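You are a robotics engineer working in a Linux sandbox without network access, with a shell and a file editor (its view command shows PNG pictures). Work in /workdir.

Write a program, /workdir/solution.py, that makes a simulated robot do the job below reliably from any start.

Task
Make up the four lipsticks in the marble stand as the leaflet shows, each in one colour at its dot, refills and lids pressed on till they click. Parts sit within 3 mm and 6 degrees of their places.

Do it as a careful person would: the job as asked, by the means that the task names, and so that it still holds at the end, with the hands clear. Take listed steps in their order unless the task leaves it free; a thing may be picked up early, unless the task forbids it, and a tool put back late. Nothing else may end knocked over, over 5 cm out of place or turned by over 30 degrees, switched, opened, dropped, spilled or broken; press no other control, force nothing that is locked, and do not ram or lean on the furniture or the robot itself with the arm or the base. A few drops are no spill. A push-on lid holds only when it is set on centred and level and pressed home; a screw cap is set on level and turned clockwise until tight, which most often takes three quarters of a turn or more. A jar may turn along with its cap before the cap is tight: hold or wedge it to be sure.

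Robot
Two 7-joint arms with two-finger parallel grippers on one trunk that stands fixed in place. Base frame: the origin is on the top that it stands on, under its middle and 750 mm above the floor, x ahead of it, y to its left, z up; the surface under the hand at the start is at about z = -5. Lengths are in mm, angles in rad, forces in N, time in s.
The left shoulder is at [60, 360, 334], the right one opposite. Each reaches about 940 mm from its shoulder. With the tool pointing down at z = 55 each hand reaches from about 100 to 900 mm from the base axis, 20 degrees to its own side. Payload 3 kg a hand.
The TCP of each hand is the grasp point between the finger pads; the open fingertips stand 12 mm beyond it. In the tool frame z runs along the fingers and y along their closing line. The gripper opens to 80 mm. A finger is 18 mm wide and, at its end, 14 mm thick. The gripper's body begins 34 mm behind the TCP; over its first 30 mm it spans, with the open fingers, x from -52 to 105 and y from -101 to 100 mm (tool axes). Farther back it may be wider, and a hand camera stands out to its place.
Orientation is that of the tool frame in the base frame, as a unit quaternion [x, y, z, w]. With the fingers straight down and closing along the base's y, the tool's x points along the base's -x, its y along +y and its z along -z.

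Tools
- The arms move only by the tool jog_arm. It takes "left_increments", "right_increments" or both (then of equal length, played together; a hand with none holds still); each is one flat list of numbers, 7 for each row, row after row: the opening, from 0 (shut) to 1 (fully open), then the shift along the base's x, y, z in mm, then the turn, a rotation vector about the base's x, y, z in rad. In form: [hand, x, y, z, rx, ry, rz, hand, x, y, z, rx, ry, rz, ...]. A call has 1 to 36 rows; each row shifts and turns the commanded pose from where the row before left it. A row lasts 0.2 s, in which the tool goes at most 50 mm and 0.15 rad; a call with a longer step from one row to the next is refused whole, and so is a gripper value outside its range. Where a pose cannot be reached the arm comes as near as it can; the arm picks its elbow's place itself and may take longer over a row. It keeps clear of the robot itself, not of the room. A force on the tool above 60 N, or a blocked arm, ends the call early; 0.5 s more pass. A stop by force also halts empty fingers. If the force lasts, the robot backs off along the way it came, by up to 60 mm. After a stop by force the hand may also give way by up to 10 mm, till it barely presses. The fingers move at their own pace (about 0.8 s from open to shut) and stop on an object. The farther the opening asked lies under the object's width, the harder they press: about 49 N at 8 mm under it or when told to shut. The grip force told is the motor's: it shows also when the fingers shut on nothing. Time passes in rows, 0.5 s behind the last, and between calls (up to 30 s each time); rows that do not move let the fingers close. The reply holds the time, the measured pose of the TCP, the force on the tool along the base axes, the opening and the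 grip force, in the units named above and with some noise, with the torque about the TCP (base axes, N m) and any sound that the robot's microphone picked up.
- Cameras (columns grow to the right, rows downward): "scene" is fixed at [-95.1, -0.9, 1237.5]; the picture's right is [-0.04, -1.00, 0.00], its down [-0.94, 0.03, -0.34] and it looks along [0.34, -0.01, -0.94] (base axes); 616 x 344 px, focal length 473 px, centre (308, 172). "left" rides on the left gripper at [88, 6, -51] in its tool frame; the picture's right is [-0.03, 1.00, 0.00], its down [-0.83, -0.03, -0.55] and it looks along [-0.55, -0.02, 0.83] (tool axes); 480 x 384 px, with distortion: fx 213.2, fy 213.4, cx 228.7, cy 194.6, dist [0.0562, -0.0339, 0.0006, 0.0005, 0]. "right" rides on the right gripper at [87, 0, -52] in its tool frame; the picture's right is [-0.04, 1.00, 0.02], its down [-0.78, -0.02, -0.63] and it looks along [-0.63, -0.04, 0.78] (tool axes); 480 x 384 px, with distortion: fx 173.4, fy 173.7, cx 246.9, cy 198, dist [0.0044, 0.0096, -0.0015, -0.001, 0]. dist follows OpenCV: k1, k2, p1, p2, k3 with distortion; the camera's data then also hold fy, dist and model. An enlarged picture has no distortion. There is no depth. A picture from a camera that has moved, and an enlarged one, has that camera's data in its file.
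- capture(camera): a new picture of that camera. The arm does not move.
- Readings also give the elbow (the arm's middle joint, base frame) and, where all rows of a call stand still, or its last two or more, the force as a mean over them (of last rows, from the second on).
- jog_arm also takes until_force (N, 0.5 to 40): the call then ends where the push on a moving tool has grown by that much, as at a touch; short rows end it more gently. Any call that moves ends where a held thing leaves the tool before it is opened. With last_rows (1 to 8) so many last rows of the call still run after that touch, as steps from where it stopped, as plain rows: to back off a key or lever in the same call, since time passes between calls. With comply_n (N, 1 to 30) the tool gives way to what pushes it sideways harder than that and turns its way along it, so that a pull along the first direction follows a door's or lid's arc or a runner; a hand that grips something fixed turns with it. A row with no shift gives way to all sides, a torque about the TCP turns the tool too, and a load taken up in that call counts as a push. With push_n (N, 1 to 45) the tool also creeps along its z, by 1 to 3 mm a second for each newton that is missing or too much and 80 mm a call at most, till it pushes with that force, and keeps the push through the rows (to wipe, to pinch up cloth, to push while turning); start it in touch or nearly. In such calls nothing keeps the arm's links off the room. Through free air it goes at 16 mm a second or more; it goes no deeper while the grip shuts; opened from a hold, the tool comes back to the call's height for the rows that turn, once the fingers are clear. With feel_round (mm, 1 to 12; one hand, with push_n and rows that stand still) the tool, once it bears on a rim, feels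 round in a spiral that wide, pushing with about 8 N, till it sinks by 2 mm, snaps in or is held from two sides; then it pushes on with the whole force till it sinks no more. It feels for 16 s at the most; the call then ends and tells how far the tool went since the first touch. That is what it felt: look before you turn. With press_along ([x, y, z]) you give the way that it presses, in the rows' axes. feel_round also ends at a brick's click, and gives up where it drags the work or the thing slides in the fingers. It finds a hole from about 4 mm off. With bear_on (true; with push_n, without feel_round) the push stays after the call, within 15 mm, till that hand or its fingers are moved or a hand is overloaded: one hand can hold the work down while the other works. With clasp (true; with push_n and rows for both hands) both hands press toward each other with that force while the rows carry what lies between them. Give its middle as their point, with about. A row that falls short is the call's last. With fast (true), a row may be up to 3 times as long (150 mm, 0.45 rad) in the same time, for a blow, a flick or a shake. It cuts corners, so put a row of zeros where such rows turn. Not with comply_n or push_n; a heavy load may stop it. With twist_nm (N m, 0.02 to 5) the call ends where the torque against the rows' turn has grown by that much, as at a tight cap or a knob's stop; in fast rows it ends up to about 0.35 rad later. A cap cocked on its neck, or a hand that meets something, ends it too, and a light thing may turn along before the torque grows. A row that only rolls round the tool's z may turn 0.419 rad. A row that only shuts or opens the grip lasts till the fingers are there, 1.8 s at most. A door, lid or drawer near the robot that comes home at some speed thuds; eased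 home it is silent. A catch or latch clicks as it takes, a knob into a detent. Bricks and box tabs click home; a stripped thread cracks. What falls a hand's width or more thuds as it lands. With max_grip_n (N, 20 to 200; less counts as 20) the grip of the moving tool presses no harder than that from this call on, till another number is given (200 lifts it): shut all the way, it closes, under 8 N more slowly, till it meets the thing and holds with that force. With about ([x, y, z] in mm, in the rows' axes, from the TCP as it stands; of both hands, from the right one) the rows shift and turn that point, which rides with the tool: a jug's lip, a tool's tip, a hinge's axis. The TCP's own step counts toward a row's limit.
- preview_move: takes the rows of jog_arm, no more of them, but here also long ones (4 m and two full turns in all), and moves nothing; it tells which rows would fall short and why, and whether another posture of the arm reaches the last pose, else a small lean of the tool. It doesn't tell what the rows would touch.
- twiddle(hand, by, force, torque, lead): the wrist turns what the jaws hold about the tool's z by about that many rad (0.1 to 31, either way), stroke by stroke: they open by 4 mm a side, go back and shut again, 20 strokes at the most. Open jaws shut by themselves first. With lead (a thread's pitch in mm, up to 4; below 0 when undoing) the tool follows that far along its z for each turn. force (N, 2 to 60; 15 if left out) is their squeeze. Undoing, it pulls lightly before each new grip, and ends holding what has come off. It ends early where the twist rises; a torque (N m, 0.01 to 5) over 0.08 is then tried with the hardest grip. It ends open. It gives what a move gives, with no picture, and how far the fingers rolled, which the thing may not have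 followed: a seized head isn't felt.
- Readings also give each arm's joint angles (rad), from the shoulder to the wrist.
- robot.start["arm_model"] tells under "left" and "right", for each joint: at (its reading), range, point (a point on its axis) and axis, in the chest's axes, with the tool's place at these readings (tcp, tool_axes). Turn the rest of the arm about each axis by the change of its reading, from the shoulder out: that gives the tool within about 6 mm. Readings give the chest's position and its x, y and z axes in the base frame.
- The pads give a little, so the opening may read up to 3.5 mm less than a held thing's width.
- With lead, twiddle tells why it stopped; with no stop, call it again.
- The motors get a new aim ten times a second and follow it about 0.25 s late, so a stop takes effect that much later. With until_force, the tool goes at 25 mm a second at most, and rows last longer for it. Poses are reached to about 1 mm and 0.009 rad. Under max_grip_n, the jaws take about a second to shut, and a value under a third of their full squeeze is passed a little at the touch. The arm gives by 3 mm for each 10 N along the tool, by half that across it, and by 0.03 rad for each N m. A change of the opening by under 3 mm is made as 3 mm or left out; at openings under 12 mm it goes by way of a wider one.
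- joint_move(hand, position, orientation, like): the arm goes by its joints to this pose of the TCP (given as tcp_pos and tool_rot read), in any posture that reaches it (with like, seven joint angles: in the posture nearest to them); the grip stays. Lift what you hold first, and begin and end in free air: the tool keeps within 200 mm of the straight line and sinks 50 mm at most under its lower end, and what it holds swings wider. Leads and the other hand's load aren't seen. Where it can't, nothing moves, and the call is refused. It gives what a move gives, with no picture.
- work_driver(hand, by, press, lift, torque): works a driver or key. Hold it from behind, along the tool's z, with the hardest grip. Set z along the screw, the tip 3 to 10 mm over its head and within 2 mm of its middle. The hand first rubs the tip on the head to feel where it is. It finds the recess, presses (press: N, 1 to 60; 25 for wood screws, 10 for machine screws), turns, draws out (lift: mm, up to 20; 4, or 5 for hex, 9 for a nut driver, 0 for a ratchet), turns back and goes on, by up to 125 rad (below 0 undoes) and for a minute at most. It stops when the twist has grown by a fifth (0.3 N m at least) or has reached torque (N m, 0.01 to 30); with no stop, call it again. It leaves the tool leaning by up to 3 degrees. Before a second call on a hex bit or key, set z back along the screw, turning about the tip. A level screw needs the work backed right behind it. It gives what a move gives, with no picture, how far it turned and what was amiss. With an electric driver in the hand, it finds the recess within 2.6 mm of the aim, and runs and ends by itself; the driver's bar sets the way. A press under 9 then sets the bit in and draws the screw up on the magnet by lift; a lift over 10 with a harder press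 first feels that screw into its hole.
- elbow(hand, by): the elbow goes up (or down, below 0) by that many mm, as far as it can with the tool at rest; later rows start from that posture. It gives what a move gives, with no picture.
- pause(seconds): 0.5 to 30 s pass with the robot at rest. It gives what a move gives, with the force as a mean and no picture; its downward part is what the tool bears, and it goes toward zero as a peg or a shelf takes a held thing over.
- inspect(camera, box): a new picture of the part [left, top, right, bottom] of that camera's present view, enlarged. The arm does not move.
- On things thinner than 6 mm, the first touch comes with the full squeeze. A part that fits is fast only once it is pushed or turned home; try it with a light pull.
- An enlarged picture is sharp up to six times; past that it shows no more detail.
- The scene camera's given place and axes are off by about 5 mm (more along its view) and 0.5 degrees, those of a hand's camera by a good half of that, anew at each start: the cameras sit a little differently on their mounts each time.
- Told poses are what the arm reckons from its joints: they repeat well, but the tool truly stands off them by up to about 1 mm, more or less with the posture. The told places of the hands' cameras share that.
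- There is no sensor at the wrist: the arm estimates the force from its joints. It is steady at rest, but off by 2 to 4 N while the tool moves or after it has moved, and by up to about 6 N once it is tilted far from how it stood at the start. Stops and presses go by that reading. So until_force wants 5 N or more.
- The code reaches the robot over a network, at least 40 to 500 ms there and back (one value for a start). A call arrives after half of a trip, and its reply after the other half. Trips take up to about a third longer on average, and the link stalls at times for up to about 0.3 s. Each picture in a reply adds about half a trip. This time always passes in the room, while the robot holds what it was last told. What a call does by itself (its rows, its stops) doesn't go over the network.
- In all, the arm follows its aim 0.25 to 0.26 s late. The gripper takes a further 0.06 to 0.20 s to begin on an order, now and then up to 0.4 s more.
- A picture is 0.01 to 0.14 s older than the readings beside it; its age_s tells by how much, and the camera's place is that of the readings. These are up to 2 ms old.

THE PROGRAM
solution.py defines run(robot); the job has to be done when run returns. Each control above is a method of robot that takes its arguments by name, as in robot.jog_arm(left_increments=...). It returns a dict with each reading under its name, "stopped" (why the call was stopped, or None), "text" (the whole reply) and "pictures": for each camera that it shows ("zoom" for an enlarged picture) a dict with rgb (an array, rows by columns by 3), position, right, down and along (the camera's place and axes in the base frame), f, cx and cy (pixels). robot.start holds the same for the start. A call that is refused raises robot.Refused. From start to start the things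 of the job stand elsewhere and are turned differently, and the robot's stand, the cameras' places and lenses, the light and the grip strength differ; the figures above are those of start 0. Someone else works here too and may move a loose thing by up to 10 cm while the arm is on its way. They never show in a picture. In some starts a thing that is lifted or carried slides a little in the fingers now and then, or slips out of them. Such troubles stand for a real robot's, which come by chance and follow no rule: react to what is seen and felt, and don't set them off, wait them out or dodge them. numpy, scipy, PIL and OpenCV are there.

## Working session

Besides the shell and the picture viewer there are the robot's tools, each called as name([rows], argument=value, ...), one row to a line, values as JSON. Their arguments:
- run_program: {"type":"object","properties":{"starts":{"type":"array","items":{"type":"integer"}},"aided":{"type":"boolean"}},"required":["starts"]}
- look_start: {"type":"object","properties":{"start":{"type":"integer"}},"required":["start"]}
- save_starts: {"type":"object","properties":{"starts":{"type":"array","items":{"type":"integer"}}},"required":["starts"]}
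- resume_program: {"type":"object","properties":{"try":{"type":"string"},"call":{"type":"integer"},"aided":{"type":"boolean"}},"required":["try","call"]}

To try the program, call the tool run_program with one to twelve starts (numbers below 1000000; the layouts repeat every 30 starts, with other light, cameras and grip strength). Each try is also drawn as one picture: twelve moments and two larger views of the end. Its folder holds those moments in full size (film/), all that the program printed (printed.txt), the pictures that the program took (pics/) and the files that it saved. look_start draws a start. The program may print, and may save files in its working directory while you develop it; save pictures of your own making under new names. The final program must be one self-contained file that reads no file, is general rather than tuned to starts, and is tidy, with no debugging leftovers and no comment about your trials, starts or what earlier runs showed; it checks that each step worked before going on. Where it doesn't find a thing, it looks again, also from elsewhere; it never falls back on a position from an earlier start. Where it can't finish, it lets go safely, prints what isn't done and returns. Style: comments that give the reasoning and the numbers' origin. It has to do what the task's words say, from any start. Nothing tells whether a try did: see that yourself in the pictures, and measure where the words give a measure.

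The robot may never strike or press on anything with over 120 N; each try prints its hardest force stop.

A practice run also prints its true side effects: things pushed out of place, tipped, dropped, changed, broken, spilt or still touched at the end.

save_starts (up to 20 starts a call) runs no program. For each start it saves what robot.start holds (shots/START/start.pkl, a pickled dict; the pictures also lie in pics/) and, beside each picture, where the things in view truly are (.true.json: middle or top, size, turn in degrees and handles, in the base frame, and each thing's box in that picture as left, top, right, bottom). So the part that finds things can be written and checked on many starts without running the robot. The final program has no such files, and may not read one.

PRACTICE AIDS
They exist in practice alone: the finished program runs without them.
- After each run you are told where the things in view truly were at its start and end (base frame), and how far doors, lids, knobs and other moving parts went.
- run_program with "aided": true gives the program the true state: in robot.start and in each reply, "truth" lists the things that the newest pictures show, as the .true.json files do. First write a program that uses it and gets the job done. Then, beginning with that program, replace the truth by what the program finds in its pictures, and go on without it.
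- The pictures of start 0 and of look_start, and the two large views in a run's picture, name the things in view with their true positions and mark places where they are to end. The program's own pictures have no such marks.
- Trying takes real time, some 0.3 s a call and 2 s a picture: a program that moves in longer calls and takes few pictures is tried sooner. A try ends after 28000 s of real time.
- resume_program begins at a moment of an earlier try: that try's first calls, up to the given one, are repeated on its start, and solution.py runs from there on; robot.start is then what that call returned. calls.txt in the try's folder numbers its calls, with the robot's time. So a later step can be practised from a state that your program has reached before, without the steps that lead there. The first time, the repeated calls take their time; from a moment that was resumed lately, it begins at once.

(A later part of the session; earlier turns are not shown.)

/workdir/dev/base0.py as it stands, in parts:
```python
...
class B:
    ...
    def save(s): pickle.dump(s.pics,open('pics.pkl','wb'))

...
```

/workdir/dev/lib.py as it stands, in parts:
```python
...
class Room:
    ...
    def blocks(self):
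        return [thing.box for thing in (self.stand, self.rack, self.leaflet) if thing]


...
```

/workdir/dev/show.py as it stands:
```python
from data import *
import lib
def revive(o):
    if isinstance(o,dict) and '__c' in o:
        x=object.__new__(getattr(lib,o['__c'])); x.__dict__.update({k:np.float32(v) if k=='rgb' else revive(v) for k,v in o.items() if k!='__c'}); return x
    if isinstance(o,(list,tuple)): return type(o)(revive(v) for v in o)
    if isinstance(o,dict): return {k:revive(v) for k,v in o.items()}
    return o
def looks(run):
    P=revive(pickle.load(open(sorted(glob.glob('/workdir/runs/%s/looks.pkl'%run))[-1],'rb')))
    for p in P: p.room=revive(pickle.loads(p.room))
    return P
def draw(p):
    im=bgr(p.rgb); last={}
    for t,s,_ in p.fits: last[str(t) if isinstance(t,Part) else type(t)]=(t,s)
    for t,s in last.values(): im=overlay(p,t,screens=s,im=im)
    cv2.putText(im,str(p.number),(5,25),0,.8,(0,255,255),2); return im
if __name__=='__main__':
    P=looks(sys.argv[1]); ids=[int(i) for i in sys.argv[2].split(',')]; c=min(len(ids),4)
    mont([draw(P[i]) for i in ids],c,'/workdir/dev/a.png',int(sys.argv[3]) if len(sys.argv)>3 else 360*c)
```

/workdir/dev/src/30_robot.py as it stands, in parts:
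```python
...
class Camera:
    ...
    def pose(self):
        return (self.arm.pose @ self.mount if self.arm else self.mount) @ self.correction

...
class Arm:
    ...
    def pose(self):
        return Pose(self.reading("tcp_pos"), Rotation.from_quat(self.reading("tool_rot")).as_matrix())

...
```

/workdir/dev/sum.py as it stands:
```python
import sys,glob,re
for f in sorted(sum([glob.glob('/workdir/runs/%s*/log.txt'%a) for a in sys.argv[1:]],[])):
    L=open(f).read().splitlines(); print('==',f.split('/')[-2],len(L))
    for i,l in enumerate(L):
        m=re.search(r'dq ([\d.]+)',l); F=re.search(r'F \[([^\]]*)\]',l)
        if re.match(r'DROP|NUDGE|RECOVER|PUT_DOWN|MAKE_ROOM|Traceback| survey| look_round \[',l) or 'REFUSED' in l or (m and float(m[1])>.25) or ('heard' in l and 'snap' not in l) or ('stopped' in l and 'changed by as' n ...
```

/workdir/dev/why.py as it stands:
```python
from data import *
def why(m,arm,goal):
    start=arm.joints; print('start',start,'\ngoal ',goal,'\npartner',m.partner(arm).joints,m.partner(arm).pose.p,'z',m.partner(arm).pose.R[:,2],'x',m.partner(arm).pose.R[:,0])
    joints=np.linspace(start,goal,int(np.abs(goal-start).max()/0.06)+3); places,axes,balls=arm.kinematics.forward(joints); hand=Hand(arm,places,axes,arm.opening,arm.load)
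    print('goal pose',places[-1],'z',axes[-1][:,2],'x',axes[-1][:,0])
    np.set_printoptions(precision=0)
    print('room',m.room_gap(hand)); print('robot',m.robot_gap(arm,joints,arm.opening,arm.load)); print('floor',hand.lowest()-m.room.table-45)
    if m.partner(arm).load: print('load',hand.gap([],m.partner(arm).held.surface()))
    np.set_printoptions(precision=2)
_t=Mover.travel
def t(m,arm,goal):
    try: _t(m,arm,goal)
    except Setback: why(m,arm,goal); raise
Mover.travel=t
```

```bash
cd /workdir/dev && cat src/90_job.py
```

```text
# ------------------------------------------------------------------- the job

HARDEST_PRESS = 55.0   # N; a click takes up to 42, the reading is off by up to 6, and the robot stops at 60
MOST_SETBACKS = 12     # for one part


class Job:
    def __init__(self, robot):
        self.link, self.room = Link(robot), Room()
        self.arms = [Arm(self.link, hand) for hand in HANDS]
        self.mover = Mover(self.arms, self.room)
        self.planner = Planner(self.mover)
        self.eyes = Eyes(self.link, self.planner)
        self.setbacks = collections.Counter()
        self.stale = False   # whether the whole table wants a new look

    def approach(self, key, plan):
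        """Bring a hand before a loose part, and plan anew after a close look at it."""
        for looks in range(4):
            option = plan(self.room.loose[key])
            if not option:
                raise Blocked(f"there is no room for a hand at the {self.room.loose[key]}")
            option.arm.let_go(max(option.opening, 26))   # so that the fingers do not hide the part
            if looks and is_before(option.arm, option.poses[1]):
                break
            self.mover.go(option)
            if looks < 3:
                self.planner.spurned.append(option.poses[1])
                self.eyes.look_closely(option.arm, key)
                self.planner.spurned.pop()
        option.arm.let_go(option.opening)
        option.arm.line(backed(option.poses[1], 42))
        return option

    def nudge(self, key):
        """Push a part, slowly and with no more than a touch, to where there is more room round it."""
        option = self.approach(key, self.planner.nudge)
        part, arm, (_, start, *_, end) = self.room.loose[key], option.arm, option.poses
        self.planner.spurned.append(start)
        if arm.feel_to(start, 5.0) < 3:
            arm.feel_to(end, 3.0)
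            self.room.loose[key] = part.at(part.pose.shifted((arm.pose.p - start.p) * [1, 1, 0]))
        arm.line(backed(arm.pose, HOVER), 10.0)

    def pick(self, key):
        option = self.approach(key, self.planner.grasp)
        part, arm, (hover, grip, clear, lifted) = self.room.loose[key], option.arm, option.poses
        if arm.feel_to(grip, 5.0) < 3:
            arm.close_on(part, option.grip.span, option.grip.squeeze)
        if not arm.load:
            self.planner.spurned.append(grip)
            arm.let_go(option.opening)
            arm.line(hover)
            raise Setback(f"the {arm.hand} hand did not get hold of the {part}")
        del self.room.loose[key]
        for goal, step in ((clear, 5.0), (lifted, 15.0)):
            arm.line(goal, step)
        arm.check_hold()

    def put_down(self, arm):
        """Set the held part on a free piece of the table, from where it can be taken in a better grip."""
        option = self.planner.free_place(arm)
        if not option:
            raise Setback(f"there is no free place for the {arm.load}")
        above, down = option.poses
        self.mover.go(option)
        arm.line(down.shifted(20 * UP))
        arm.feel_to(down.shifted(-4 * UP), 2.5)
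        self.room.loose[arm.load.key] = arm.held
        arm.let_go(option.opening)
        arm.line(above)

    def hand_over(self, giver):
        """A part that was taken by its foot goes to the other hand, which takes it by its top."""
        taker = self.mover.partner(giver)
        postures = self.planner.handover(giver)
        if not postures:
            return self.put_down(giver)
        width = 2 * giver.load.radius
        self.mover.park(taker)
        taker.let_go(width + 2 * PLAYS[0])
        for arm, posture in zip((giver, taker), postures):
            self.mover.travel(arm, posture)
            giver.check_hold()
        hover = taker.pose
        self.eyes.see_load(giver, taker.camera.look_at(ball(giver.held.middle, 42)))
        part = giver.held
        grip = Pose(part.pose.world(UP * top_grip_height(part)), frame(-part.axis, hover.R[:, 0]))
        giving = Hand(giver, giver.pose.p, giver.pose.R, giver.opening)
        gap = Hand(taker, grip.p, grip.R, taker.opening).gap_to(giving)[0]
        if gap < 2 or not hover.near(backed(grip, HOVER), 25, 0.25):
            raise Setback(f"the {part} has shifted in the {giver.hand} hand")
        taker.line(backed(grip, 42))
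        if taker.feel_to(grip, 5.0) < 3:
            taker.close_on(part, width)
        if not taker.load:
            taker.let_go(width + 2 * PLAYS[0])
            taker.line(backed(grip, HOVER))
            raise Setback(f"the {taker.hand} hand did not get hold of the {part}")
        giver.let_go(width + 2 * PLAYS[1])
        giver.line(backed(giver.pose, 40))
        taker.check_hold()

    def press(self, arm):
        """Push down in steps, each mm of which adds about 3 N, until it clicks; then take the push off."""
        for _ in range(18):
            spare = HARDEST_PRESS - arm.force[2]
            if self.link.clicked or spare < 3:
                break
            arm.jog(-UP * (2 if spare > 10 else 1), np.zeros(3), 2, rest=2)
        if arm.aim.p[2] < arm.pose.p[2]:
            arm.jog((arm.pose.p[2] - arm.aim.p[2]) * UP, np.zeros(3), 3)
        return self.link.clicked

    def press_lid(self, arm, top):
        """A lid's smooth wall may slide through the pads before it clicks, so the shut fingertips press on its top."""
        touching, opening = Pose(top + TIP_REACH * UP, frame(-UP, arm.pose.R[:, 0])), arm.opening
        arm.line(touching.shifted(10 * UP), 12.0)
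        arm.set_opening(0)
        arm.feel_to(touching.shifted(-4 * UP), 1.2)
        self.press(arm)
        arm.line(touching.shifted(10 * UP), 5.0)
        arm.let_go(opening)
        return self.link.clicked

    def come_off(self, arm, key):
        """Rise from a seated part. Should it cling to a pad, it is wiped off while its hole still guides it."""
        rise = 8.0   # half the depth of a hole
        raised = arm.pose.shifted(rise * UP)
        arm.line(raised, 4.0, rest=1)
        for stroke in (6, 8, 10, 10):   # 10 mm keep the fingers off the neighbours
            if not self.eyes.has_risen(arm, key, rise):
                break
            for side in (1, -1, 0):
                arm.line(raised.shifted(side * stroke * raised.R[:, 0]), 4.0)

    def lower_in(self, arm, home, above):
        """Slide the held part into its seat; a refill, whose soft bullet cannot be pressed on, until it clicks."""
        part, mouth = arm.load, self.planner.mouth(arm.load)
        arm.line(home.shifted((mouth + 10) * UP))
        arm.line(home.shifted((mouth + 3) * UP), 4.0, rest=2)
        arm.check_hold()
        self.link.clicked = False
        arm.feel_to(home.shifted(-4 * UP), 2.5)
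        arm.check_hold()
        # Holes, cases and sleeves are all over 14 mm deep; the clicks lie in the last few.
        deep_enough = home.p[2] + (3 if part.kind == "case" else 7)
        if deep_enough < arm.pose.p[2] < home.p[2] + mouth + 2:
            arm.feel_for_hole()
        gone_in = arm.pose.p[2] < deep_enough
        if not gone_in or (part.kind == "refill" and not self.press(arm)):
            arm.line(Pose([*arm.pose.p[:2], above.p[2]], arm.pose.R), 8.0)
            raise Setback(f"the {part} did not " + ("click" if gone_in else "go in"))

    def insert(self, arm):
        part, option = arm.load, self.planner.insertion(arm, arm.load)
        if not option:
            return self.put_down(arm)
        above, _, planned = option.poses
        self.mover.go(option)
        self.planner.spurned.append(planned)
        foot = self.eyes.see_seat(arm)
        home = setting_down(arm.load, foot, UP, planned.R)
        if not (held_by_top(arm.load) and home.near(planned, 5, 0.06)):
            self.planner.spurned.pop()
            raise Setback(f"the {part} has shifted in the {arm.hand} hand")
        self.lower_in(arm, home, above)
        arm.let_go(option.opening)
        self.come_off(arm, part.key)
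        fast = part.kind != "lid" or self.link.clicked or self.press_lid(arm, foot + part.length * UP)
        arm.line(home.shifted(HOVER * UP), 12.0)
        if not fast:
            self.room.loose[part.key] = self.room.stand.seat(*part.key)
            raise Setback(f"the {part} did not click")
        self.planner.spurned.pop()
        self.note_seated(part.key)
        self.eyes.check_home(arm, part.key)

    def note_seated(self, key):
        self.room.loose.pop(key, None)
        self.room.seated.add(key)
        self.link.clicked = False

    def next_part(self, keys):
        """Lying parts next to the stand go first, before tall ones in it are in the hand's way."""
        def rank(key):
            part = self.room.loose[key]
            option = self.planner.grasp(part)
            return (not option, self.setbacks[key] // 3, bool(option) and option.grip.squeeze < 200,
                    abs(part.axis[2]) > 0.75, self.room.stand.box.distance(part.middle))
        return min(keys, key=rank)

    def bring_home(self, key):
        """From wherever the part is: take it, turn it over or shift it as needed, and put it in."""
        for _ in range(8):
            holder = next((arm for arm in self.arms if arm.load), None)
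            if not holder:
                try:
                    self.pick(key)
                except Blocked:
                    self.make_room(key)
            elif holder.load.key != key or self.setbacks[key] % 4 == 3:
                self.setbacks[key] += holder.load.key == key   # a grip that keeps failing is given up once
                self.put_down(holder)
            elif held_by_top(holder.load):
                self.insert(holder)
            else:
                self.hand_over(holder)
            if key in self.room.seated:
                return
        raise Setback("no grip leads on")

    def make_room(self, key):
        part = self.room.loose[key]
        neighbours = [other for other in self.room.loose.values()
                      if other is not part and other.distance(part.surface()).min() < 30 and self.planner.grasp(other)]
        if neighbours:
            self.pick(min(neighbours, key=lambda other: other.distance(part.middle)).key)
        else:
            self.nudge(key)

    def find_all(self):
        """Every part has to be known, if only so that no hand runs into it."""
        wanted = {key for key in self.eyes.missing() if self.setbacks[key] < MOST_SETBACKS}
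        for attempt in range(4):
            if self.stale or (attempt and wanted & self.eyes.missing()):
                self.eyes.survey()
                self.stale = False
            self.eyes.search(wanted)
        for key in wanted & self.eyes.missing():
            self.setbacks[key] = MOST_SETBACKS
        # A part that slipped over its seat may have clicked in as it landed. Lifting it would lift its case.
        for key, part in list(self.room.loose.items()):
            if self.link.clicked and np.linalg.norm(part.middle - self.room.stand.seat(*key).middle) < 5:
                self.note_seated(key)

    def recover(self, setback):
        """Note what the hands still hold, and lift them clear."""
        print(f"Setback: {setback}.")
        for arm in self.arms:
            if arm.load and arm.opening < THINNEST:
                arm.let_go(FULL_OPENING / 2)
            if arm.pose.p[2] < self.room.table + 110:
                arm.line(Pose([*arm.pose.p[:2], self.room.table + 120], arm.pose.R))
        if isinstance(setback, Blocked):   # with nothing else left, what failed before gets another chance
            self.planner.spurned.clear()
        self.stale |= isinstance(setback, (Lost, Blocked)) or bool(self.eyes.missing())

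    def due(self):
        """The parts still to do in the first of the leaflet's steps that is not finished."""
        for kind in KINDS:
            keys = [(kind, colour) for colour in range(4) if self.room.is_ready_for(kind, colour)
                    and (kind, colour) not in self.room.seated and self.setbacks[kind, colour] < MOST_SETBACKS]
            if keys:
                return keys
        return []

    def work(self):
        while keys := self.due():
            key = next((arm.load.key for arm in self.arms if arm.load and arm.load.key in keys), None)
            try:
                if self.stale or not key:
                    self.find_all()
                if key or set(keys) & set(self.room.loose):
                    key = key or self.next_part([k for k in keys if k in self.room.loose])
                    self.bring_home(key)
            except Setback as setback:
                self.setbacks[key or keys[0]] += 2 if isinstance(setback, Blocked) else 1
                self.recover(setback)

    def prepare(self):
        for _ in range(3):
            try:
                for arm in self.arms:
                    arm.line(Pose([*arm.pose.p[:2], 400], arm.pose.R), 40.0)
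                self.eyes.get_to_know()
                return True
            except Setback as setback:
                print(f"Setback: {setback}.")
        return False

    def finish(self):
        """Leave nothing in the hands, take them clear, and tell what is not done."""
        for arm in self.arms:
            try:
                if arm.load:
                    self.put_down(arm)
                self.mover.park(arm)
            except Setback as setback:
                self.recover(setback)
        done = self.room.seated - self.room.doubtful
        undone = [f"{COLOURS[colour]} {kind}" for kind in KINDS for colour in range(4) if (kind, colour) not in done]
        print("Not in place: " + ", ".join(undone) + "." if undone else "All four lipsticks are made up.")


def run(robot):
    job = Job(robot)
    if job.prepare():
        job.work()
    job.finish()
```

```bash
cd /workdir/dev && cat dbgplan.py mock.py lg.sh; ./lg.sh 043_start12 826 856
```

```text
from show import *
from mock import rig,put
import time
def room_of(run,i=-1):
    f='/workdir/dev/room_%s_%d.pkl'%(run,i)
    if not os.path.exists(f): pickle.dump(looks(run)[i].room,open(f,'wb'))
    r=pickle.load(open(f,'rb')); r.leaflet=r.leaflet.at(r.leaflet.pose); return r
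def desc(o): return 'none' if not o else '%s cost %.1f w %.1f o %.1f z %s x %s'%(o.arm.hand,o.cost,o.width,o.opening,o.poses[0].R[:,2],o.poses[0].R[:,0])
def reasons(m,part,grips):
    C=collections.Counter(); best=[]
    for g in grips:
        for arm in m.arms:
            poses=[backed(g.pose,HOVER),*(g.pose.shifted(l*UP) for l in (0,20,75))]
            gap=m.room_gap(Hand(arm,[p.p for p in poses],[p.R for p in poses],g.span+9),[part.key])
            if gap.min()<1: C[arm.hand,'room',int(gap.argmin())]+=1; continue
            Q=[arm.kinematics.postures(p) for p in poses]
            if not all(map(len,Q)): C[arm.hand,'ik']+=1; continue
            st=max(arm.kinematics.strain(q).min() for q in Q)
            rg=min(m.robot_gap(arm,q[::3],g.span+9,None,m.parked(m.partner(arm))).max() for q in Q)
            C[arm.hand,'robot' if rg<2 else 'ok?']+=1; best.append((round(rg,1),round(st,1),round(gap.min(),1),arm.hand,g.pose.R[:,2].round(2).tolist(),g.pose.R[:,0].round(2).tolist()))
    print(dict(C)); [print('  ',*b) for b in sorted(best)[::-1][:5]]
if __name__=='__main__':
  for run,key in (('023_start27',('case',3)),('023_start10',('lid',2))):
    room=room_of(run); link,arms,m,pl=rig(int(run.split('start')[1]),room); part=room.loose[key]; print(run,part,part.middle,part.axis)
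    reasons(m,part,list((standing_grips if abs(part.axis[2])>.7 else crosswise_grips)(part)))
from why import *
class FakeLink:
    def __init__(s,n): s.start=pickle.load(open(f'/workdir/shots/{n%30}/start.pkl','rb')); s.readings=dict(s.start); s.sounds=[]; s.n=0
    def call(s,c,**k):
        if c=='capture': return s.start
        if c=='joint_move':
            h=k['hand']; s.n+=1; s.readings.update({h+'_tcp_pos':k['position'],h+'_tool_rot':k['orientation'],h+'_joint angles':k['like']})
        return dict(stopped=None,text='')
def rig(n,room):
    link=FakeLink(n); arms=[Arm(link,h) for h in HANDS]; m=Mover(arms,room)
    for a in arms: a.take_posture(m.parked(a))
    return link,arms,m,Planner(m)
def put(arm,pose):
    Q=arm.kinematics.postures(pose); arm.take_posture(Q[np.argmin(np.linalg.norm(Q-arm.joints,axis=1))])
if __name__=='__main__':
  import time
  V=os.environ.get('V')
  for n in [int(a) for a in sys.argv[1:]] or STARTS:
    room=pickle.load(open('rooms.pkl','rb'))[n]; room.leaflet=room.leaflet.at(room.leaflet.pose)
    link,arms,m,pl=rig(n,room); job=object.__new__(Job); job.room=room; job.planner=pl; job.setbacks=collections.Counter(); out=[]; t0=time.time()
    for kind in KINDS:
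        while (keys:=[k for k in room.loose if k[0]==kind]):
            key=job.next_part(keys); part=room.loose[key]; o=pl.grasp(part)
            if not o:
                g=pl.nudge(part); out.append(f'NOGRASP {part} nudge {g and g.poses[-1].p-g.poses[1].p}')
                if g and len(out)<18: room.loose[key]=part.at(part.pose.shifted(g.poses[-1].p-g.poses[1].p))
                else: del room.loose[key]
                continue
            a=o.arm; link.readings[a.hand+'_opening']=o.opening; m.go(o); del room.loose[key]
            a.load=as_load(part,o.poses[1]); a.load_width=link.readings[a.hand+'_opening']=o.grip.span; put(a,o.poses[-1]); s=f'{kind[0]}{key[1]}{a.hand[0].upper()}{o.cost:.1f}'+('E' if o.grip.squeeze<200 else '')
            if not held_by_top(a.load):
                h=pl.handover(a)
                if not h:
                    f=pl.free_place(a); m.go(f); room.loose[key]=a.load.at(f.poses[1]@a.load.pose); a.load=None; out.append(s+'>down'); 
                    if len(out)>20: break
                    continue
                b=m.partner(a); link.readings[b.hand+'_opening']=36; m.travel(a,h[0]); m.travel(b,h[1]); put(b,backed(b.pose,-HOVER)); b.load=a.held.at(b.pose.inverse()@a.held.pose); a.load=None; s+='h%d'%a.pose.p[2]; put(a,backed(a.pose,40)); a=b
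            i=pl.insertion(a,a.load); m.go(i); a.load=None; room.seated.add(key); put(a,i.poses[2].shifted(60*UP)); out.append(s+'/%.1f'%i.cost); V and print(out[-1],link.n,'%.0fs'%(time.time()-t0),flush=True)
        room.seated|={(kind,c) for c in range(4)}
    print(n,*out,'moves',link.n,'%.0fs'%(time.time()-t0))
#!/bin/sh
# lg.sh run from to
sed -n "$2,$3p" /workdir/runs/$1/log.txt | grep -v -E ' joi .*dq 0.[01]. *$' | grep -v 'plan grasp' | sed 's/stopped in row/STOP/;s/([a-z]* hand): the force on the tool changed by as mu[ch]*//;s/  */ /g' | cut -c1-${4:-150}
PICK ('refill', 2)
MAKE_ROOM ('refill', 2)
NUDGE ('refill', 2)
 plan nudge pink refill -> left cost 7.6 w 0.0 o 3.0 z [ 0.2 0. -1. ] x [-1. -0. -0.2] 2.6s
 look_closely left ('refill', 2)
 fit pic129 Rack sup 0.74 d [-2.2 1. 0. ] rot [0. 0. 0.2]
 fit pic129 Leaflet sup 1.00 d [-0. 1.3 0. ] rot [ 0. 0. -0.]
 note_parts 
 pink refill [503 38 2] [0.3 1. 0. ]
 fit pic129 pink refill sup 0.87 d [-0. 0. 0.] rot [-0.1 0. -0.2]
 plan nudge pink refill -> none 2.4s
RECOVER there is no room for a hand at the pink refill
 #611 970s jog l [449.3 22.7 113.1] F [ 0.5 1.3 -1. ] o 27.0 
 survey
 note_parts 
 red lid [ 482 -375 4] [-0.9 0.3 0. ]; orange lid [ 404 -204 4] [-0. -1. 0.]; purple lid [ 283 -257 4] [-0.1 -1. 0. ]; pink lid [ 102 -146 4] [0.9 0.5
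PICK ('refill', 2)
MAKE_ROOM ('refill', 2)
NUDGE ('refill', 2)
 plan nudge pink refill -> none 2.5s
RECOVER there is no room for a hand at the pink refill
 survey
 note_parts 
 red lid [ 482 -375 4] [-0.9 0.3 0. ]; orange lid [ 404 -204 4] [-0. -1. 0.]; purple lid [ 283 -257 4] [-0.1 -1. 0. ]; pink lid [ 102 -146 4] [0.9 0.5
```

```bash
cd /workdir/dev && cat src/70_planning.py; python3 - <<'E'
from dbgplan import *
for run in ('043_start12','043_start7'):
    L=looks(run); print(run,len(L))
    room=L[-1].room
    print(room.stand.pose.p, room.stand.pose.R[:,0], room.leaflet.pose.p, room.leaflet.pose.R[:,0])
    print([ (b.pose.p,b.pose.R[:,0],b.half if hasattr(b,'half') else None) for b in room.blocks()])
    for p in room.loose.values(): print(p,p.middle,p.axis)
E
ls /workdir/runs/043_start12 /workdir/runs/043_start12/pics | head -20
```

```text
# ------------------------------------------------------ reaching and travelling

# The robot's own fixed parts: the head's round foot, its bar and mast, and the arms' base plates.
TRUNK = [Box.between((-54, -32, -20), (54, 32, 68)), Box.between((-40, -54, -20), (40, 54, 68)),
         Box.between((-115, -23, 88), (73, 23, 113)), Box.between((-100, -20, 110), (15, 20, 1000)),
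         Box.between((-105, 258, -20), (162, 455, 0)), Box.between((-105, -455, -20), (162, -258, 0))]
TRAVEL_GAP = 12.0     # kept from everything in moves by the joints
TRAVEL_FLOOR = 45.0   # with that gap, it clears an upright lid that was put down unseen
LINK_GAP = 8.0        # always kept between the robot's parts, whose shapes are known only roughly
# The robot's own check keeps about this much from the other arm's fixed base, and from its links.
ARM_GAPS = np.where(np.arange(len(BALLS)) < 3, 13.0, 28.0)


def least(distances, count):
    """For each of count poses, the smallest of all its distances."""
    return np.min([np.full(count, 200.0)] + [d.reshape(count, -1).min(axis=1) for d in distances if d.size], axis=0)


class Hand:
    """The shape of a gripper at some opening, with what it holds, at a row of poses."""

    def __init__(self, arm, places, axes, opening, load=None):
        self.places, self.axes = np.reshape(places, (-1, 3)), np.reshape(axes, (-1, 3, 3))
        self.fingers, self.body, self.loads = finger_boxes(opening), arm.body, [load] if load else []
        tips = np.vstack([finger_points(round(opening))] + [part.surface() for part in self.loads])
        # The body's shape is known less well than the fingers', so it gets 3 mm more room.
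        self.extra = np.repeat([0.0, 3.0], [len(tips), len(arm.body_points)])
        self.points = np.vstack([tips, arm.body_points]) @ self.axes.transpose(0, 2, 1) + self.places[:, None]

    def gap(self, boxes, points=np.zeros((0, 3)), radii=0.0):
        """Per pose, the free room between the hand and some boxes and points (or balls)."""
        local = (points - self.places[:, None]) @ self.axes
        return least([box.distance(self.points) - self.extra for box in boxes if box.distance(self.places).min() < 220]
                     + [solid.distance(local) - radii for solid in self.fingers + self.loads]
                     + [box.distance(local) - radii - 3.0 for box in self.body], len(self.places))

    def gap_to(self, other):
        """The same, to another hand at one pose."""
        pose = Pose(other.places[0], other.axes[0])
        boxes = [box.carried(pose) for box in other.fingers + other.body]
        return self.gap(boxes, np.vstack([box.edges() for box in boxes]))

    def lowest(self):
        return (self.points[..., 2] - self.extra).min(axis=1)


@functools.lru_cache(maxsize=None)
def finger_points(opening):
    return np.vstack([box.edges(4) for box in finger_boxes(opening)])


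def downward(place, yaw):
    """The tool pointing down, its camera looking toward that yaw."""
    return Pose(place, frame(-UP, -heading(yaw)))


def backed(pose, distance):
    return pose.shifted(-distance * pose.R[:, 2])


class Mover:
    """Finds postures and ways for the arms that keep clear of the room and of each other."""

    def __init__(self, arms, room):
        self.arms, self.room = arms, room
        self.chance = np.random.default_rng(0)

    def partner(self, arm):
        return next(other for other in self.arms if other is not arm)

    def fixtures(self):
        return TRUNK + self.room.blocks() + ([self.room.wall()] if self.room.leaflet else [])

    def room_gap(self, hand, but=()):
        points = np.vstack([box.edges() for box in self.fixtures()] + [part.surface() for part in self.room.parts(but)])
        near = np.linalg.norm(points - hand.places[:, None], axis=-1).min(axis=0) < 170
        return hand.gap(self.fixtures(), points[near])

    def robot_gap(self, arm, joints, opening, load=None, partner_joints=None):
        """Per posture, the room left to the robot's other parts, and between the links and the room."""
        partner = self.partner(arm)
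        places, axes, balls = arm.kinematics.forward(joints)
        partner_joints = partner.joints if partner_joints is None else partner_joints
        place, axis, (others,) = partner.kinematics.forward(partner_joints)
        hand, other = Hand(arm, places, axes, opening, load), Hand(partner, place, axis, partner.opening)
        radii, wide = BALL_RADII + LINK_GAP, BALL_RADII + ARM_GAPS
        gaps = [hand.gap_to(other), hand.gap([], others, wide), hand.gap([], balls[:, :7], radii[:7]),
                np.linalg.norm(balls[:, :, None] - others, axis=-1) - BALL_RADII[:, None] - wide,
                np.linalg.norm(balls[:, 11:, None] - balls[:, None, :5], axis=-1) - radii[11:, None] - BALL_RADII[:5],
                balls[:, 6:, 2] - radii[6:] - self.room.table - TRAVEL_FLOOR]
        gaps += [box.distance(balls[:, 6:]) - radii[6:] for box in self.fixtures()]
        gaps += [box.carried(Pose(place[0], axis[0])).distance(balls) - wide for box in partner.body]
        return least(gaps, len(places))

    def reach(self, arm, poses, opening, partner_joints=None, limit=np.inf):
        """The best posture for the first pose from which straight moves lead to the others, and its cost."""
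        postures = [arm.kinematics.postures(pose) for pose in poses]
        if not all(map(len, postures)):
            return None, np.inf
        first = postures[0]
        chain = [later[np.argmin(np.linalg.norm(first[:, None] - later, axis=-1), axis=1)] for later in postures]
        jump = np.max([np.abs(later - first).max(axis=1) for later in chain], axis=0)
        costs = (np.max([arm.kinematics.strain(later) for later in chain], axis=0) + 10 * ramp(jump, 0.4, 0.9)
                 + 0.05 * np.abs(first - arm.joints).sum(axis=1))
        for k in np.argsort(costs)[:60:3]:
            if costs[k] > min(limit, 9.0):
                break
            if self.robot_gap(arm, np.array([later[k] for later in chain]), opening, None, partner_joints).min() > 2:
                return first[k], costs[k]
        return None, np.inf

    def is_clear(self, arm, way, tight):
        """Whether the arm can pass through a list of postures. It may have little room at those in tight."""
        def gaps_at(joints):
            hand = Hand(arm, *arm.kinematics.forward(joints)[:2], arm.opening, arm.load)
            # Until the leaflet has been found, the hands keep above its greatest height.
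            floor = self.room.table + (TRAVEL_FLOOR if self.room.leaflet else 320)
            gaps = [self.room_gap(hand), hand.lowest() - floor,
                    self.robot_gap(arm, joints, arm.opening, arm.load) + LINK_GAP / 2]
            if self.partner(arm).load:
                gaps.append(hand.gap([], self.partner(arm).held.surface()))
            return np.min(gaps, axis=0), hand.points

        for start, end in zip(way, way[1:]):
            steps = np.linspace(start, end, int(np.abs(end - start).max() / 0.06) + 3)
            gaps, points = gaps_at(np.vstack([tight, steps]))
            # Next to a tight posture, the gap need only grow with the distance from it.
            needed = [gaps[k] - 1.5 + 0.04 * np.linalg.norm(points - points[k], axis=-1).max(axis=1)
                      for k in range(len(tight))]
            if np.any(gaps < np.minimum(TRAVEL_GAP, np.min(needed, axis=0))):
                return False
        return True

    def raised(self, arm, joints, lift):
        places, axes, _ = arm.kinematics.forward(joints)
        postures = arm.kinematics.postures(Pose(places[0] + lift * UP, axes[0]))
        return min(postures, key=lambda posture: np.linalg.norm(posture - joints), default=joints)

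    def find_way(self, arm, goal):
        """Straight or over the things if that is clear; else ways grow from both ends until two meet."""
        ends = [arm.joints, goal]
        if self.is_clear(arm, ends, ends):
            return ends
        for lift in (50, 130):
            above = [self.raised(arm, joints, lift) for joints in ends]
            for detour in (above[1:], above[:1], above):
                if self.is_clear(arm, [arm.joints, *detour, goal], ends):
                    return [arm.joints, *detour, goal]
        trees = [[[joints]] for joints in ends]
        for attempt in range(600):
            side = attempt % 2
            between = self.chance.dirichlet((1, 1, 1)) @ [*ends, self.parked(arm)]
            astray = self.chance.normal(0, 0.3 + attempt / 600, 7)
            aim = np.clip(between + astray, arm.kinematics.low + 0.1, arm.kinematics.high - 0.1)
            way = min(trees[side], key=lambda way: np.linalg.norm(way[-1] - aim))
            way = [*way, way[-1] + (aim - way[-1]) * min(1, 0.6 / np.linalg.norm(aim - way[-1]))]
            if self.is_clear(arm, way[-2:], ends):
                trees[side].append(way)
                rest = min(trees[1 - side], key=lambda rest: np.linalg.norm(rest[-1] - way[-1]))
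                if self.is_clear(arm, [way[-1], rest[-1]], ends):
                    return rest + way[::-1] if side else way + rest[::-1]
        raise Setback(f"the {arm.hand} arm finds no clear way")

    def travel(self, arm, goal):
        way = self.find_way(arm, goal)
        for start, end in zip(way, way[1:]):
            # joint_move keeps the tool near a straight line, so a wide arc is given to it in pieces.
            places = arm.kinematics.forward(np.linspace(start, end, 9))[0]
            bulge = np.linalg.norm(places - np.linspace(places[0], places[-1], 9), axis=1).max()
            for joints in np.linspace(start, end, int(np.sqrt(bulge / 35)) + 2)[1:]:
                if np.abs(joints - arm.joints).max() > 0.004:
                    arm.take_posture(joints)

    @staticmethod
    @functools.lru_cache(maxsize=None)
    def parked(arm):
        """High up before its own shoulder: out of the scene camera's view of the table and of the other arm's way."""
        postures = arm.kinematics.postures(downward([400, 0.9 * arm.kinematics.shoulder[1], 620], 0))
        return postures[np.argmin(arm.kinematics.strain(postures))]

    def park(self, *arms):
        for arm in arms:
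            if np.abs(arm.joints - self.parked(arm)).max() > 0.1:
                self.travel(arm, self.parked(arm))

    def choose(self, options, but=(), limit=np.inf):
        """The cheapest option that hand and arm have room for, or None.

        Sets its posture, for the first of its poses, and the widest of its openings that fits.
        """
        best, best_cost = None, limit
        rests = {arm: self.parked(self.partner(arm)) for arm in self.arms}
        for option in sorted(options, key=lambda option: option.cost):
            if option.cost + 0.3 > best_cost:
                break
            places, axes = [pose.p for pose in option.poses], [pose.R for pose in option.poses]
            rooms = []
            for play in option.plays:
                hand = Hand(option.arm, places, axes, option.width + 2 * play)
                gap = self.room_gap(hand, but).min() if hand.lowest().min() > self.room.table else -1
                rooms.append((gap >= 1, min(gap, play) + 0.2 * play, min(gap, play), play))
                if gap >= play - 1 or gap < -8:
                    break
            fits, _, gap, play = max(rooms)
            cost = option.cost + 5 * ramp(gap, 5, 0) ** 2
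            if not fits or cost > best_cost:
                continue
            option.opening = option.width + 2 * play
            option.posture, effort = self.reach(option.arm, option.poses, option.opening, rests[option.arm],
                                                best_cost - cost)
            cost += effort
            if cost < best_cost and option.sequel:
                cost += option.sequel()
            if cost < best_cost:
                best, best_cost = option, cost
        if best:
            best.cost = best_cost
        return best

    def go(self, option):
        self.park(self.partner(option.arm))
        self.travel(option.arm, option.posture)


@dataclasses.dataclass
class Option:
    """One way of doing something with a hand: the poses it passes in straight moves, and its price."""

    arm: Arm
    poses: list
    cost: float = 0.0
    width: float = 0.0          # of what is between the fingers
    plays: tuple = (20.0,)      # room beside it on either side, the most wanted first
    sequel: object = None       # a function that prices what has to follow
    grip: tuple = None
    opening: float = None
    posture: np.ndarray = None
043_start12 201
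[ 326.08 -102.01   16.3 ] [-0.27 -0.96  0.  ] [525.72 -89.19  -2.71] [-0.06 -1.    0.  ]
[(array([ 326.08, -102.01,    4.79]), array([-0.27, -0.96,  0.  ]), array([105.47,  30.68,  11.51])), (array([480.93, -86.2 ,   2.64]), array([0.06, 1.  , 0.  ]), array([95.41, 18.7 ,  9.35])), (array([614.83, -94.82, 137.93]), array([-0.06, -1.  ,  0.  ]), array([228.  ,   7.  , 166.44]))]
pink lid [ 101.68 -145.98    4.31] [0.85 0.52 0.  ]
pink refill [503.06  38.71   1.73] [0.3  0.95 0.  ]
043_start7 240
[ 318.06 -112.26   15.6 ] [-0.14 -0.99  0.  ] [ 463.15 -125.19   -3.89] [-0.08 -1.    0.  ]
[(array([ 318.06, -112.26,    3.86]), array([-0.14, -0.99,  0.  ]), array([107.65,  31.32,  11.74])), (array([ 423.58, -120.51,    1.65]), array([0.06, 1.  , 0.  ]), array([97.38, 19.08,  9.54])), (array([ 551.39, -132.6 ,  135.49]), array([-0.08, -1.  ,  0.  ]), array([226.  ,   7.  , 164.98]))]
purple lid [ 360.72 -510.27    3.37] [ 0.1  -0.99  0.  ]
pink refill [396.36 -83.94   0.72] [0.13 0.99 0.  ]
purple refill [ 388.63 -149.13    0.72] [0.45 0.89 0.  ]
pink lid [ 363.1  -376.21    3.37] [-0.8   0.61  0.  ]
/workdir/runs/043_start12:
calls.txt
film
film.png
log.txt
looks.pkl
pics
printed.txt
solution.py

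/workdir/runs/043_start12/pics:
000_left.json
000_left.png
000_right.json
000_right.png
000_scene.json
000_scene.png
001_left.json
001_left.png
002_right.json
```

```bash
cd /workdir/dev && ls /workdir/runs/043_start12/film; ls /workdir/runs/043_start12/pics | grep '^129'; python3 sum.py 043 | sed -n '/start7/,$p' | cut -c1-170 | head -70
```

```text
00_0s.png
01_42s.png
02_102s.png
03_154s.png
04_241s.png
05_340s.png
06_516s.png
07_652s.png
08_787s.png
09_921s.png
10_1134s.png
11_1314s.png
129_zoom.json
129_zoom.png
== 043_start7 1050
109    #79 155s jog l [ 316.7 -186.    32.5] F [-0.6 -1.3 -1.6] o 21.2  stopped in row 5 (left hand): it sank and bears again, or is held from
176 DROP orange case [329.6 -89.5  84.9]
181 DROPPED [('case', (317.0, -186.0, 18.0), 0), ('case', (324.0, -138.0, 18.0), 0), ('case', (331.0, -89.0, 18.0), 0), ('case', (337.0, -40.0, 18.0), 0)]
183 RECOVER the orange case has slipped out of the right hand
184  survey
215    #154 269s jog l [329.8 -88.   33.4] F [-2.2 -0.2  2. ] o 21.4  stopped in row 5 (left hand): it sank and bears again, or is held from
244 DROP red refill [424.4 -95.9 106.7]
249 DROPPED [('refill', (365.0, -93.0, 2.0), 90), ('refill', (389.0, -149.0, 1.0), 90), ('refill', (392.0, -23.0, 2.0), 90), ('refill', (398.0, -288.0, 2.0), 90)]
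251 RECOVER the red refill has slipped out of the left hand
252  survey
281 PUT_DOWN left
307 DROP red refill [339.4  63.8  80.5]
312 DROPPED [('refill', (345.0, 65.0, 2.0), 90), ('refill', (389.0, -149.0, 1.0), 90), ('refill', (392.0, -23.0, 2.0), 90), ('refill', (398.0, -288.0, 2.0), 90)]
314 RECOVER the red refill has slipped out of the right hand
315  survey
429 PUT_DOWN right
474 DROP pink refill [323.9 -58.3 126.9]
479 DROPPED [('refill', (337.0, -40.0, 48.0), 0), ('refill', (389.0, -149.0, 1.0), 90), ('refill', (397.0, -84.0, 1.0), 90), ('refill', (398.0, -288.0, 2.0), 90)]
481 RECOVER the pink refill has slipped out of the right hand
482  survey
509 PUT_DOWN left
512 DROP orange refill [ 417.4 -116.1   84.1]
517 DROPPED [('refill', (337.0, -40.0, 48.0), 0), ('refill', (389.0, -149.0, 1.0), 90), ('refill', (397.0, -84.0, 1.0), 90), ('refill', (415.0, -117.0, 21.0), 90)]
519 RECOVER the orange refill has slipped out of the left hand
520  survey
547 PUT_DOWN left
569 DROP orange refill [363.  104.5  81.1]
574 DROPPED [('refill', (337.0, -40.0, 48.0), 0), ('refill', (362.0, 100.0, 2.0), 90), ('refill', (389.0, -149.0, 1.0), 90), ('refill', (397.0, -84.0, 1.0), 90)]
576 RECOVER the orange refill has slipped out of the left hand
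577  survey
620 DROP orange refill [329.6 -88.7 119.1]
625 DROPPED [('refill', (331.0, -88.0, 50.0), 0), ('refill', (337.0, -40.0, 48.0), 0), ('refill', (389.0, -149.0, 1.0), 90), ('refill', (397.0, -84.0, 1.0), 90)]
627 RECOVER the orange refill has slipped out of the right hand
628  survey
652 PUT_DOWN left
720 MAKE_ROOM ('refill', 2)
722 NUDGE ('refill', 2)
724 RECOVER there is no room for a hand at the pink refill
725  survey
734 MAKE_ROOM ('refill', 3)
736 NUDGE ('refill', 3)
738 RECOVER there is no room for a hand at the purple refill
739  survey
746 MAKE_ROOM ('refill', 3)
748 NUDGE ('refill', 3)
750 RECOVER there is no room for a hand at the purple refill
751  survey
758 MAKE_ROOM ('refill', 2)
760 NUDGE ('refill', 2)
762 RECOVER there is no room for a hand at the pink refill
763  survey
770 MAKE_ROOM ('refill', 2)
772 NUDGE ('refill', 2)
774 RECOVER there is no room for a hand at the pink refill
775  survey
782 MAKE_ROOM ('refill', 3)
784 NUDGE ('refill', 3)
786 RECOVER there is no room for a hand at the purple refill
787  survey
794 MAKE_ROOM ('refill', 2)
796 NUDGE ('refill', 2)
798 RECOVER there is no room for a hand at the pink refill
799  survey
806 MAKE_ROOM ('refill', 3)
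808 NUDGE ('refill', 3)
810 RECOVER there is no room for a hand at the purple refill
811  survey
818 MAKE_ROOM ('refill', 3)
820 NUDGE ('refill', 3)
```

```bash
cd /workdir/dev && sed -n 1,216p src/40_things.py
```

```text
# ------------------------------------------------------------------- things

COLOURS = ("red", "orange", "pink", "purple")
GOLD, BLACK, PLAIN, TINT = 4, 5, 6, 7   # looks; 0 to 3 are the colours, TINT is a part's own
KINDS = ("case", "refill", "lid")       # in the leaflet's order

# The set's proportions, in mm for a hole pitch of 50; its true scale is measured.
# A part is a stack of cones from its foot up: (z, radius, z, radius, look).
SECTIONS = {
    "case": [(0, 11.45, 31.5, 11.45, TINT), (31.5, 11.5, 36, 11.5, GOLD)],
    "refill": [(0, 5.8, 0.8, 6.55, BLACK), (0.8, 6.55, 16, 6.55, BLACK), (16, 8.8, 38.1, 8.8, GOLD),
               (38.1, 8.8, 39, 8.0, GOLD), (39, 6.25, 46, 6.25, TINT), (46, 6.25, 53, 4.9, TINT),
               (53, 4.9, 57, 1.9, TINT)],
    "lid": [(0, 11.45, 0.4, 11.45, TINT), (0.4, 11.5, 3.5, 11.5, GOLD), (3.5, 11.45, 46.3, 11.45, TINT),
            (46.3, 11.45, 48, 9.8, TINT)],
}
BORES = {"case": (36, 7.0), "lid": (0, 9.3)}            # height and radius of the mouth
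SEATS = {"case": -15.5, "refill": 4.5, "lid": 20.5}     # a seated part's foot over the stand's top
ROUND = np.array([heading(a) for a in np.linspace(0, 2 * np.pi, 36, endpoint=False)])


class Part:
    """A case, refill or lid. Its frame is at its foot, with z toward its top."""

    def __init__(self, kind, colour, pose, scale):
        self.kind, self.colour, self.pose, self.scale = kind, colour, pose, scale
        self.sections = np.array(SECTIONS[kind])[:, :4] * scale
        self.length, self.radius = self.sections[-1, 2], self.sections[:, 1].max()

    def __str__(self):
        return f"{COLOURS[self.colour]} {self.kind}"

    def at(self, pose):
        return Part(self.kind, self.colour, pose, self.scale)

    @property
    def key(self):
        return self.kind, self.colour

    @property
    def axis(self):
        return self.pose.R[:, 2]

    @property
    def middle(self):
        return self.pose.p + self.axis * self.length / 2

    def radius_at(self, z):
        return np.interp(z, self.sections[:, ::2].ravel(), self.sections[:, 1::2].ravel())

    def distance(self, points):
        x, y, z = np.moveaxis(self.pose.local(points)[..., None], -2, 0)
        low, r_low, high, r_high = self.sections.T
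        out, beyond = np.hypot(x, y) - np.maximum(r_low, r_high), np.maximum(low - z, z - high)
        return np.where((out > 0) | (beyond > 0), np.hypot(np.maximum(out, 0), np.maximum(beyond, 0)), out).min(axis=-1)

    def surface(self):
        rings = [z * UP + self.radius_at(z) * ROUND[::4] for z in np.linspace(0, self.length, 7)]
        return self.pose.world(np.vstack(rings))

    def hides(self, eye, points, grow=0.0):
        """Which of the points have this part between themselves and the eye."""
        way, far = unit(points - eye), np.linalg.norm(points - eye, axis=-1)
        steps = (way @ (self.middle - eye))[:, None] + np.linspace(-0.5, 0.5, 15) * self.length
        probes = eye + way[:, None] * np.minimum(steps, far[:, None] - 2 - 2 * grow)[..., None]
        return self.distance(probes).min(axis=1) < grow

    def paint(self, picture, corner, shape, sunk=0.0):
        """The looks that the part gives to a window of a picture; -1 beside it. A hole hides sunk mm."""
        canvas = np.full(shape, -1, np.int8)
        eye = self.pose.local(picture.pose.p)[2]

        def fill(rings, look):
            points = np.vstack([max(z, sunk) * UP + radius * ROUND for z, radius in rings])
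            sixteenths = np.int32(np.round(16 * (picture.project(self.pose.world(points)) - corner)))
            cv2.fillConvexPoly(canvas, cv2.convexHull(sixteenths), look, shift=4)

        for k in np.argsort(-np.maximum(self.sections[:, 0] - eye, eye - self.sections[:, 2])):
            fill(self.sections[k].reshape(2, 2), SECTIONS[self.kind][k][4])
        if self.kind in BORES:
            z, radius = np.array(BORES[self.kind]) * self.scale
            if (eye > z) == (z > 0):
                fill([(z, radius)], PLAIN)
        return canvas

    def outline(self, picture):
        """Edge points in the part's frame, their normals in the picture, and the looks behind and ahead."""
        eye = self.pose.local(picture.pose.p)
        rings = np.unique(self.sections.reshape(-1, 2), axis=0)
        points = [z * UP + radius * ROUND for z, radius in rings]
        tangents = [np.cross(UP, ROUND)] * len(rings)
        for (low, r_low, high, r_high), side in itertools.product(self.sections, (-1, 1)):
            slope = (r_high - r_low) / (high - low)
            grazing = (r_low + slope * (eye[2] - low)) / max(np.hypot(*eye[:2]), 1e-6)
            if abs(grazing) < 1:
                out = heading(np.arctan2(eye[1], eye[0]) + side * np.arccos(grazing))
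                along = np.arange(1.0, high - low - 0.5, 1.2)[:, None]
                points.append(low * UP + r_low * out + along * (UP + slope * out))
                tangents.append(0 * along + UP + slope * out)
        points = np.vstack(points)
        pixels, normals = picture.edge(self.pose.world(points), np.vstack(tangents) @ self.pose.R.T)
        canvas = self.paint(picture, (0, 0), picture.rgb.shape[:2])
        looks = [canvas[tuple(np.clip(np.round(pixels + step * normals), 0, picture.size - 1).astype(int).T[::-1])]
                 for step in (-1.8, 1.8)]
        looks = np.column_stack(looks)
        looks[(looks == PLAIN).any(axis=1)] = PLAIN   # the chamfered mouth has no clear edge
        return points, normals, np.where(looks < 0, PLAIN, np.where(looks == TINT, self.colour, looks))


class Stand:
    """The marble stand. Its frame is in the middle of its top, x along the holes, y toward them."""

    SIZE = np.array([220.0, 64.0, 24.0])
    HOLES = np.array([[x, 8.5, 0.0] for x in (-75.0, -25.0, 25.0, 75.0)])
    DOTS = HOLES - [0.0, 27.0, 0.0]
    RING_RADIUS, DOT_RADIUS = 14.5, 6.5

    def __init__(self, pose, scale, colours):
        self.pose, self.scale, self.colours = pose, scale, list(colours)
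        self.middle = pose.p
        self.box = Box(pose.shifted(-UP * self.SIZE[2] * scale / 2), self.SIZE * scale / 2)

    def at(self, pose):
        return Stand(pose, self.scale, self.colours)

    def seat(self, kind, colour):
        """That part as it sits when it is home."""
        foot = (self.HOLES[self.colours.index(colour)] + SEATS[kind] * UP) * self.scale
        return Part(kind, colour, Pose(self.pose.world(foot), self.pose.R), self.scale)

    def outline(self, picture):
        circles = ([(hole, self.RING_RADIUS, GOLD) for hole in self.HOLES]
                   + [(spot, self.DOT_RADIUS, colour) for spot, colour in zip(self.DOTS, self.colours)])
        points = np.vstack([centre + radius * ROUND for centre, radius, _ in circles]) * self.scale
        tangents = np.tile(np.cross(UP, ROUND), (len(circles), 1)) @ self.pose.R.T
        looks = np.repeat([(look, PLAIN) for _, _, look in circles], len(ROUND), axis=0)
        return points, picture.edge(self.pose.world(points), tangents)[1], looks


class Rack:
    """The dark refill rack. Its frame is in its middle, x along it."""

    SIZE = np.array([199.0, 39.0, 19.5])
    FLOORS = np.array([[x, 0.0, -3.8] for x in (-75.0, -25.0, 25.0, 75.0)])

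    def __init__(self, pose, scale):
        self.pose, self.scale, self.middle = pose, scale, pose.p
        self.box = Box(pose, self.SIZE * scale / 2)

    def at(self, pose):
        return Rack(pose, self.scale)

    def outline(self, picture):
        corners = np.array(list(itertools.product((-1, 1), repeat=3))) * self.box.half
        hull = corners[cv2.convexHull(np.float32(picture.project(self.pose.world(corners))),
                                      clockwise=True, returnPoints=False).ravel()]
        sides = [np.linspace(a, b, int(np.linalg.norm(b - a) / 3))[1:-1]
                 for a, b in zip(hull, np.roll(hull, -1, axis=0))]
        points, tangents = np.vstack(sides), np.vstack([np.gradient(side, axis=0) for side in sides])
        normals = picture.edge(self.pose.world(points), tangents @ self.pose.R.T)[1]
        return points, normals, np.tile([BLACK, PLAIN], (len(points), 1))


class Leaflet:
    """The leaflet's board. Its frame is in the middle of its lower edge, x to the right, y away from the robot."""

    LEAN, ASPECT = np.radians(30), 0.73

    def __init__(self, pose, width):
        self.pose, self.width, self.middle = pose, width, pose.p
        face = pose @ Pose(np.zeros(3), turn([-self.LEAN, 0, 0]))
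        self.box = Box.between((-width / 2, 0, 0), (width / 2, 14, self.ASPECT * width)).carried(face)

    def at(self, pose):
        return Leaflet(pose, self.width)

    def outline(self, picture):
        """The lower edge, white over its own shadow."""
        points = np.outer(np.arange(20 - self.width / 2, self.width / 2 - 20, 2), [1, 0, 0])
        normals = picture.edge(self.pose.world(points), -self.pose.R[:, 0])[1]
        return points, normals, np.tile([BLACK, PLAIN], (len(points), 1))


class Room:
    """What is known of the table and the things on it."""

    def __init__(self):
        self.table = -5.0      # as the task tells it, until it is measured
        self.stand = self.rack = self.leaflet = None
        self.loose = {}        # by (kind, colour)
        self.seated = set()    # of (kind, colour)
        self.doubtful = set()  # those of them that clicked, but were not seen in place afterwards

    def tabletop(self):
        """The table is 1200 mm wide, and the leaflet stands at the middle of its far side."""
        return Box.between((-590, -720, -30), (590, 170, 0)).carried(self.leaflet.pose)

    def wall(self):
        """A wall runs along the table's right edge, a little beyond it."""
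        return Box.between((635, -1500, -100), (900, 1000, 2000)).carried(self.leaflet.pose)

    def is_ready_for(self, kind, colour):
        """Whether all that goes under that part is in place."""
        return all((below, colour) in self.seated for below in KINDS[:KINDS.index(kind)])

    def seated_parts(self):
        return [self.stand.seat(*key) for key in sorted(self.seated)]

    def parts(self, but=()):
        """Loose and seated parts, but for those with the given keys."""
        return [part for part in [*self.loose.values(), *self.seated_parts()] if part.key not in but]

    def blocks(self):
        return [thing.box for thing in (self.stand, self.rack, self.leaflet) if thing]
```

```bash
cd /workdir/dev && python3 - <<'E'
from PIL import Image
import glob
a=Image.open('/workdir/runs/043_start12/pics/129_zoom.png').convert('RGB')
b=Image.open('/workdir/runs/043_start12/film/11_1314s.png').convert('RGB')
c=Image.open(sorted(glob.glob('/workdir/runs/043_start7/film/*.png'))[-1]).convert('RGB')
print(a.size,b.size,c.size)
H=450
ims=[i.resize((int(i.width*H/i.height),H)) for i in (a,b,c)]
o=Image.new('RGB',(sum(i.width for i in ims),H)); x=0
for i in ims: o.paste(i,(x,0)); x+=i.width
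o.save('a.png')
E
```

```text
(616, 344) (640, 400) (640, 400)
```

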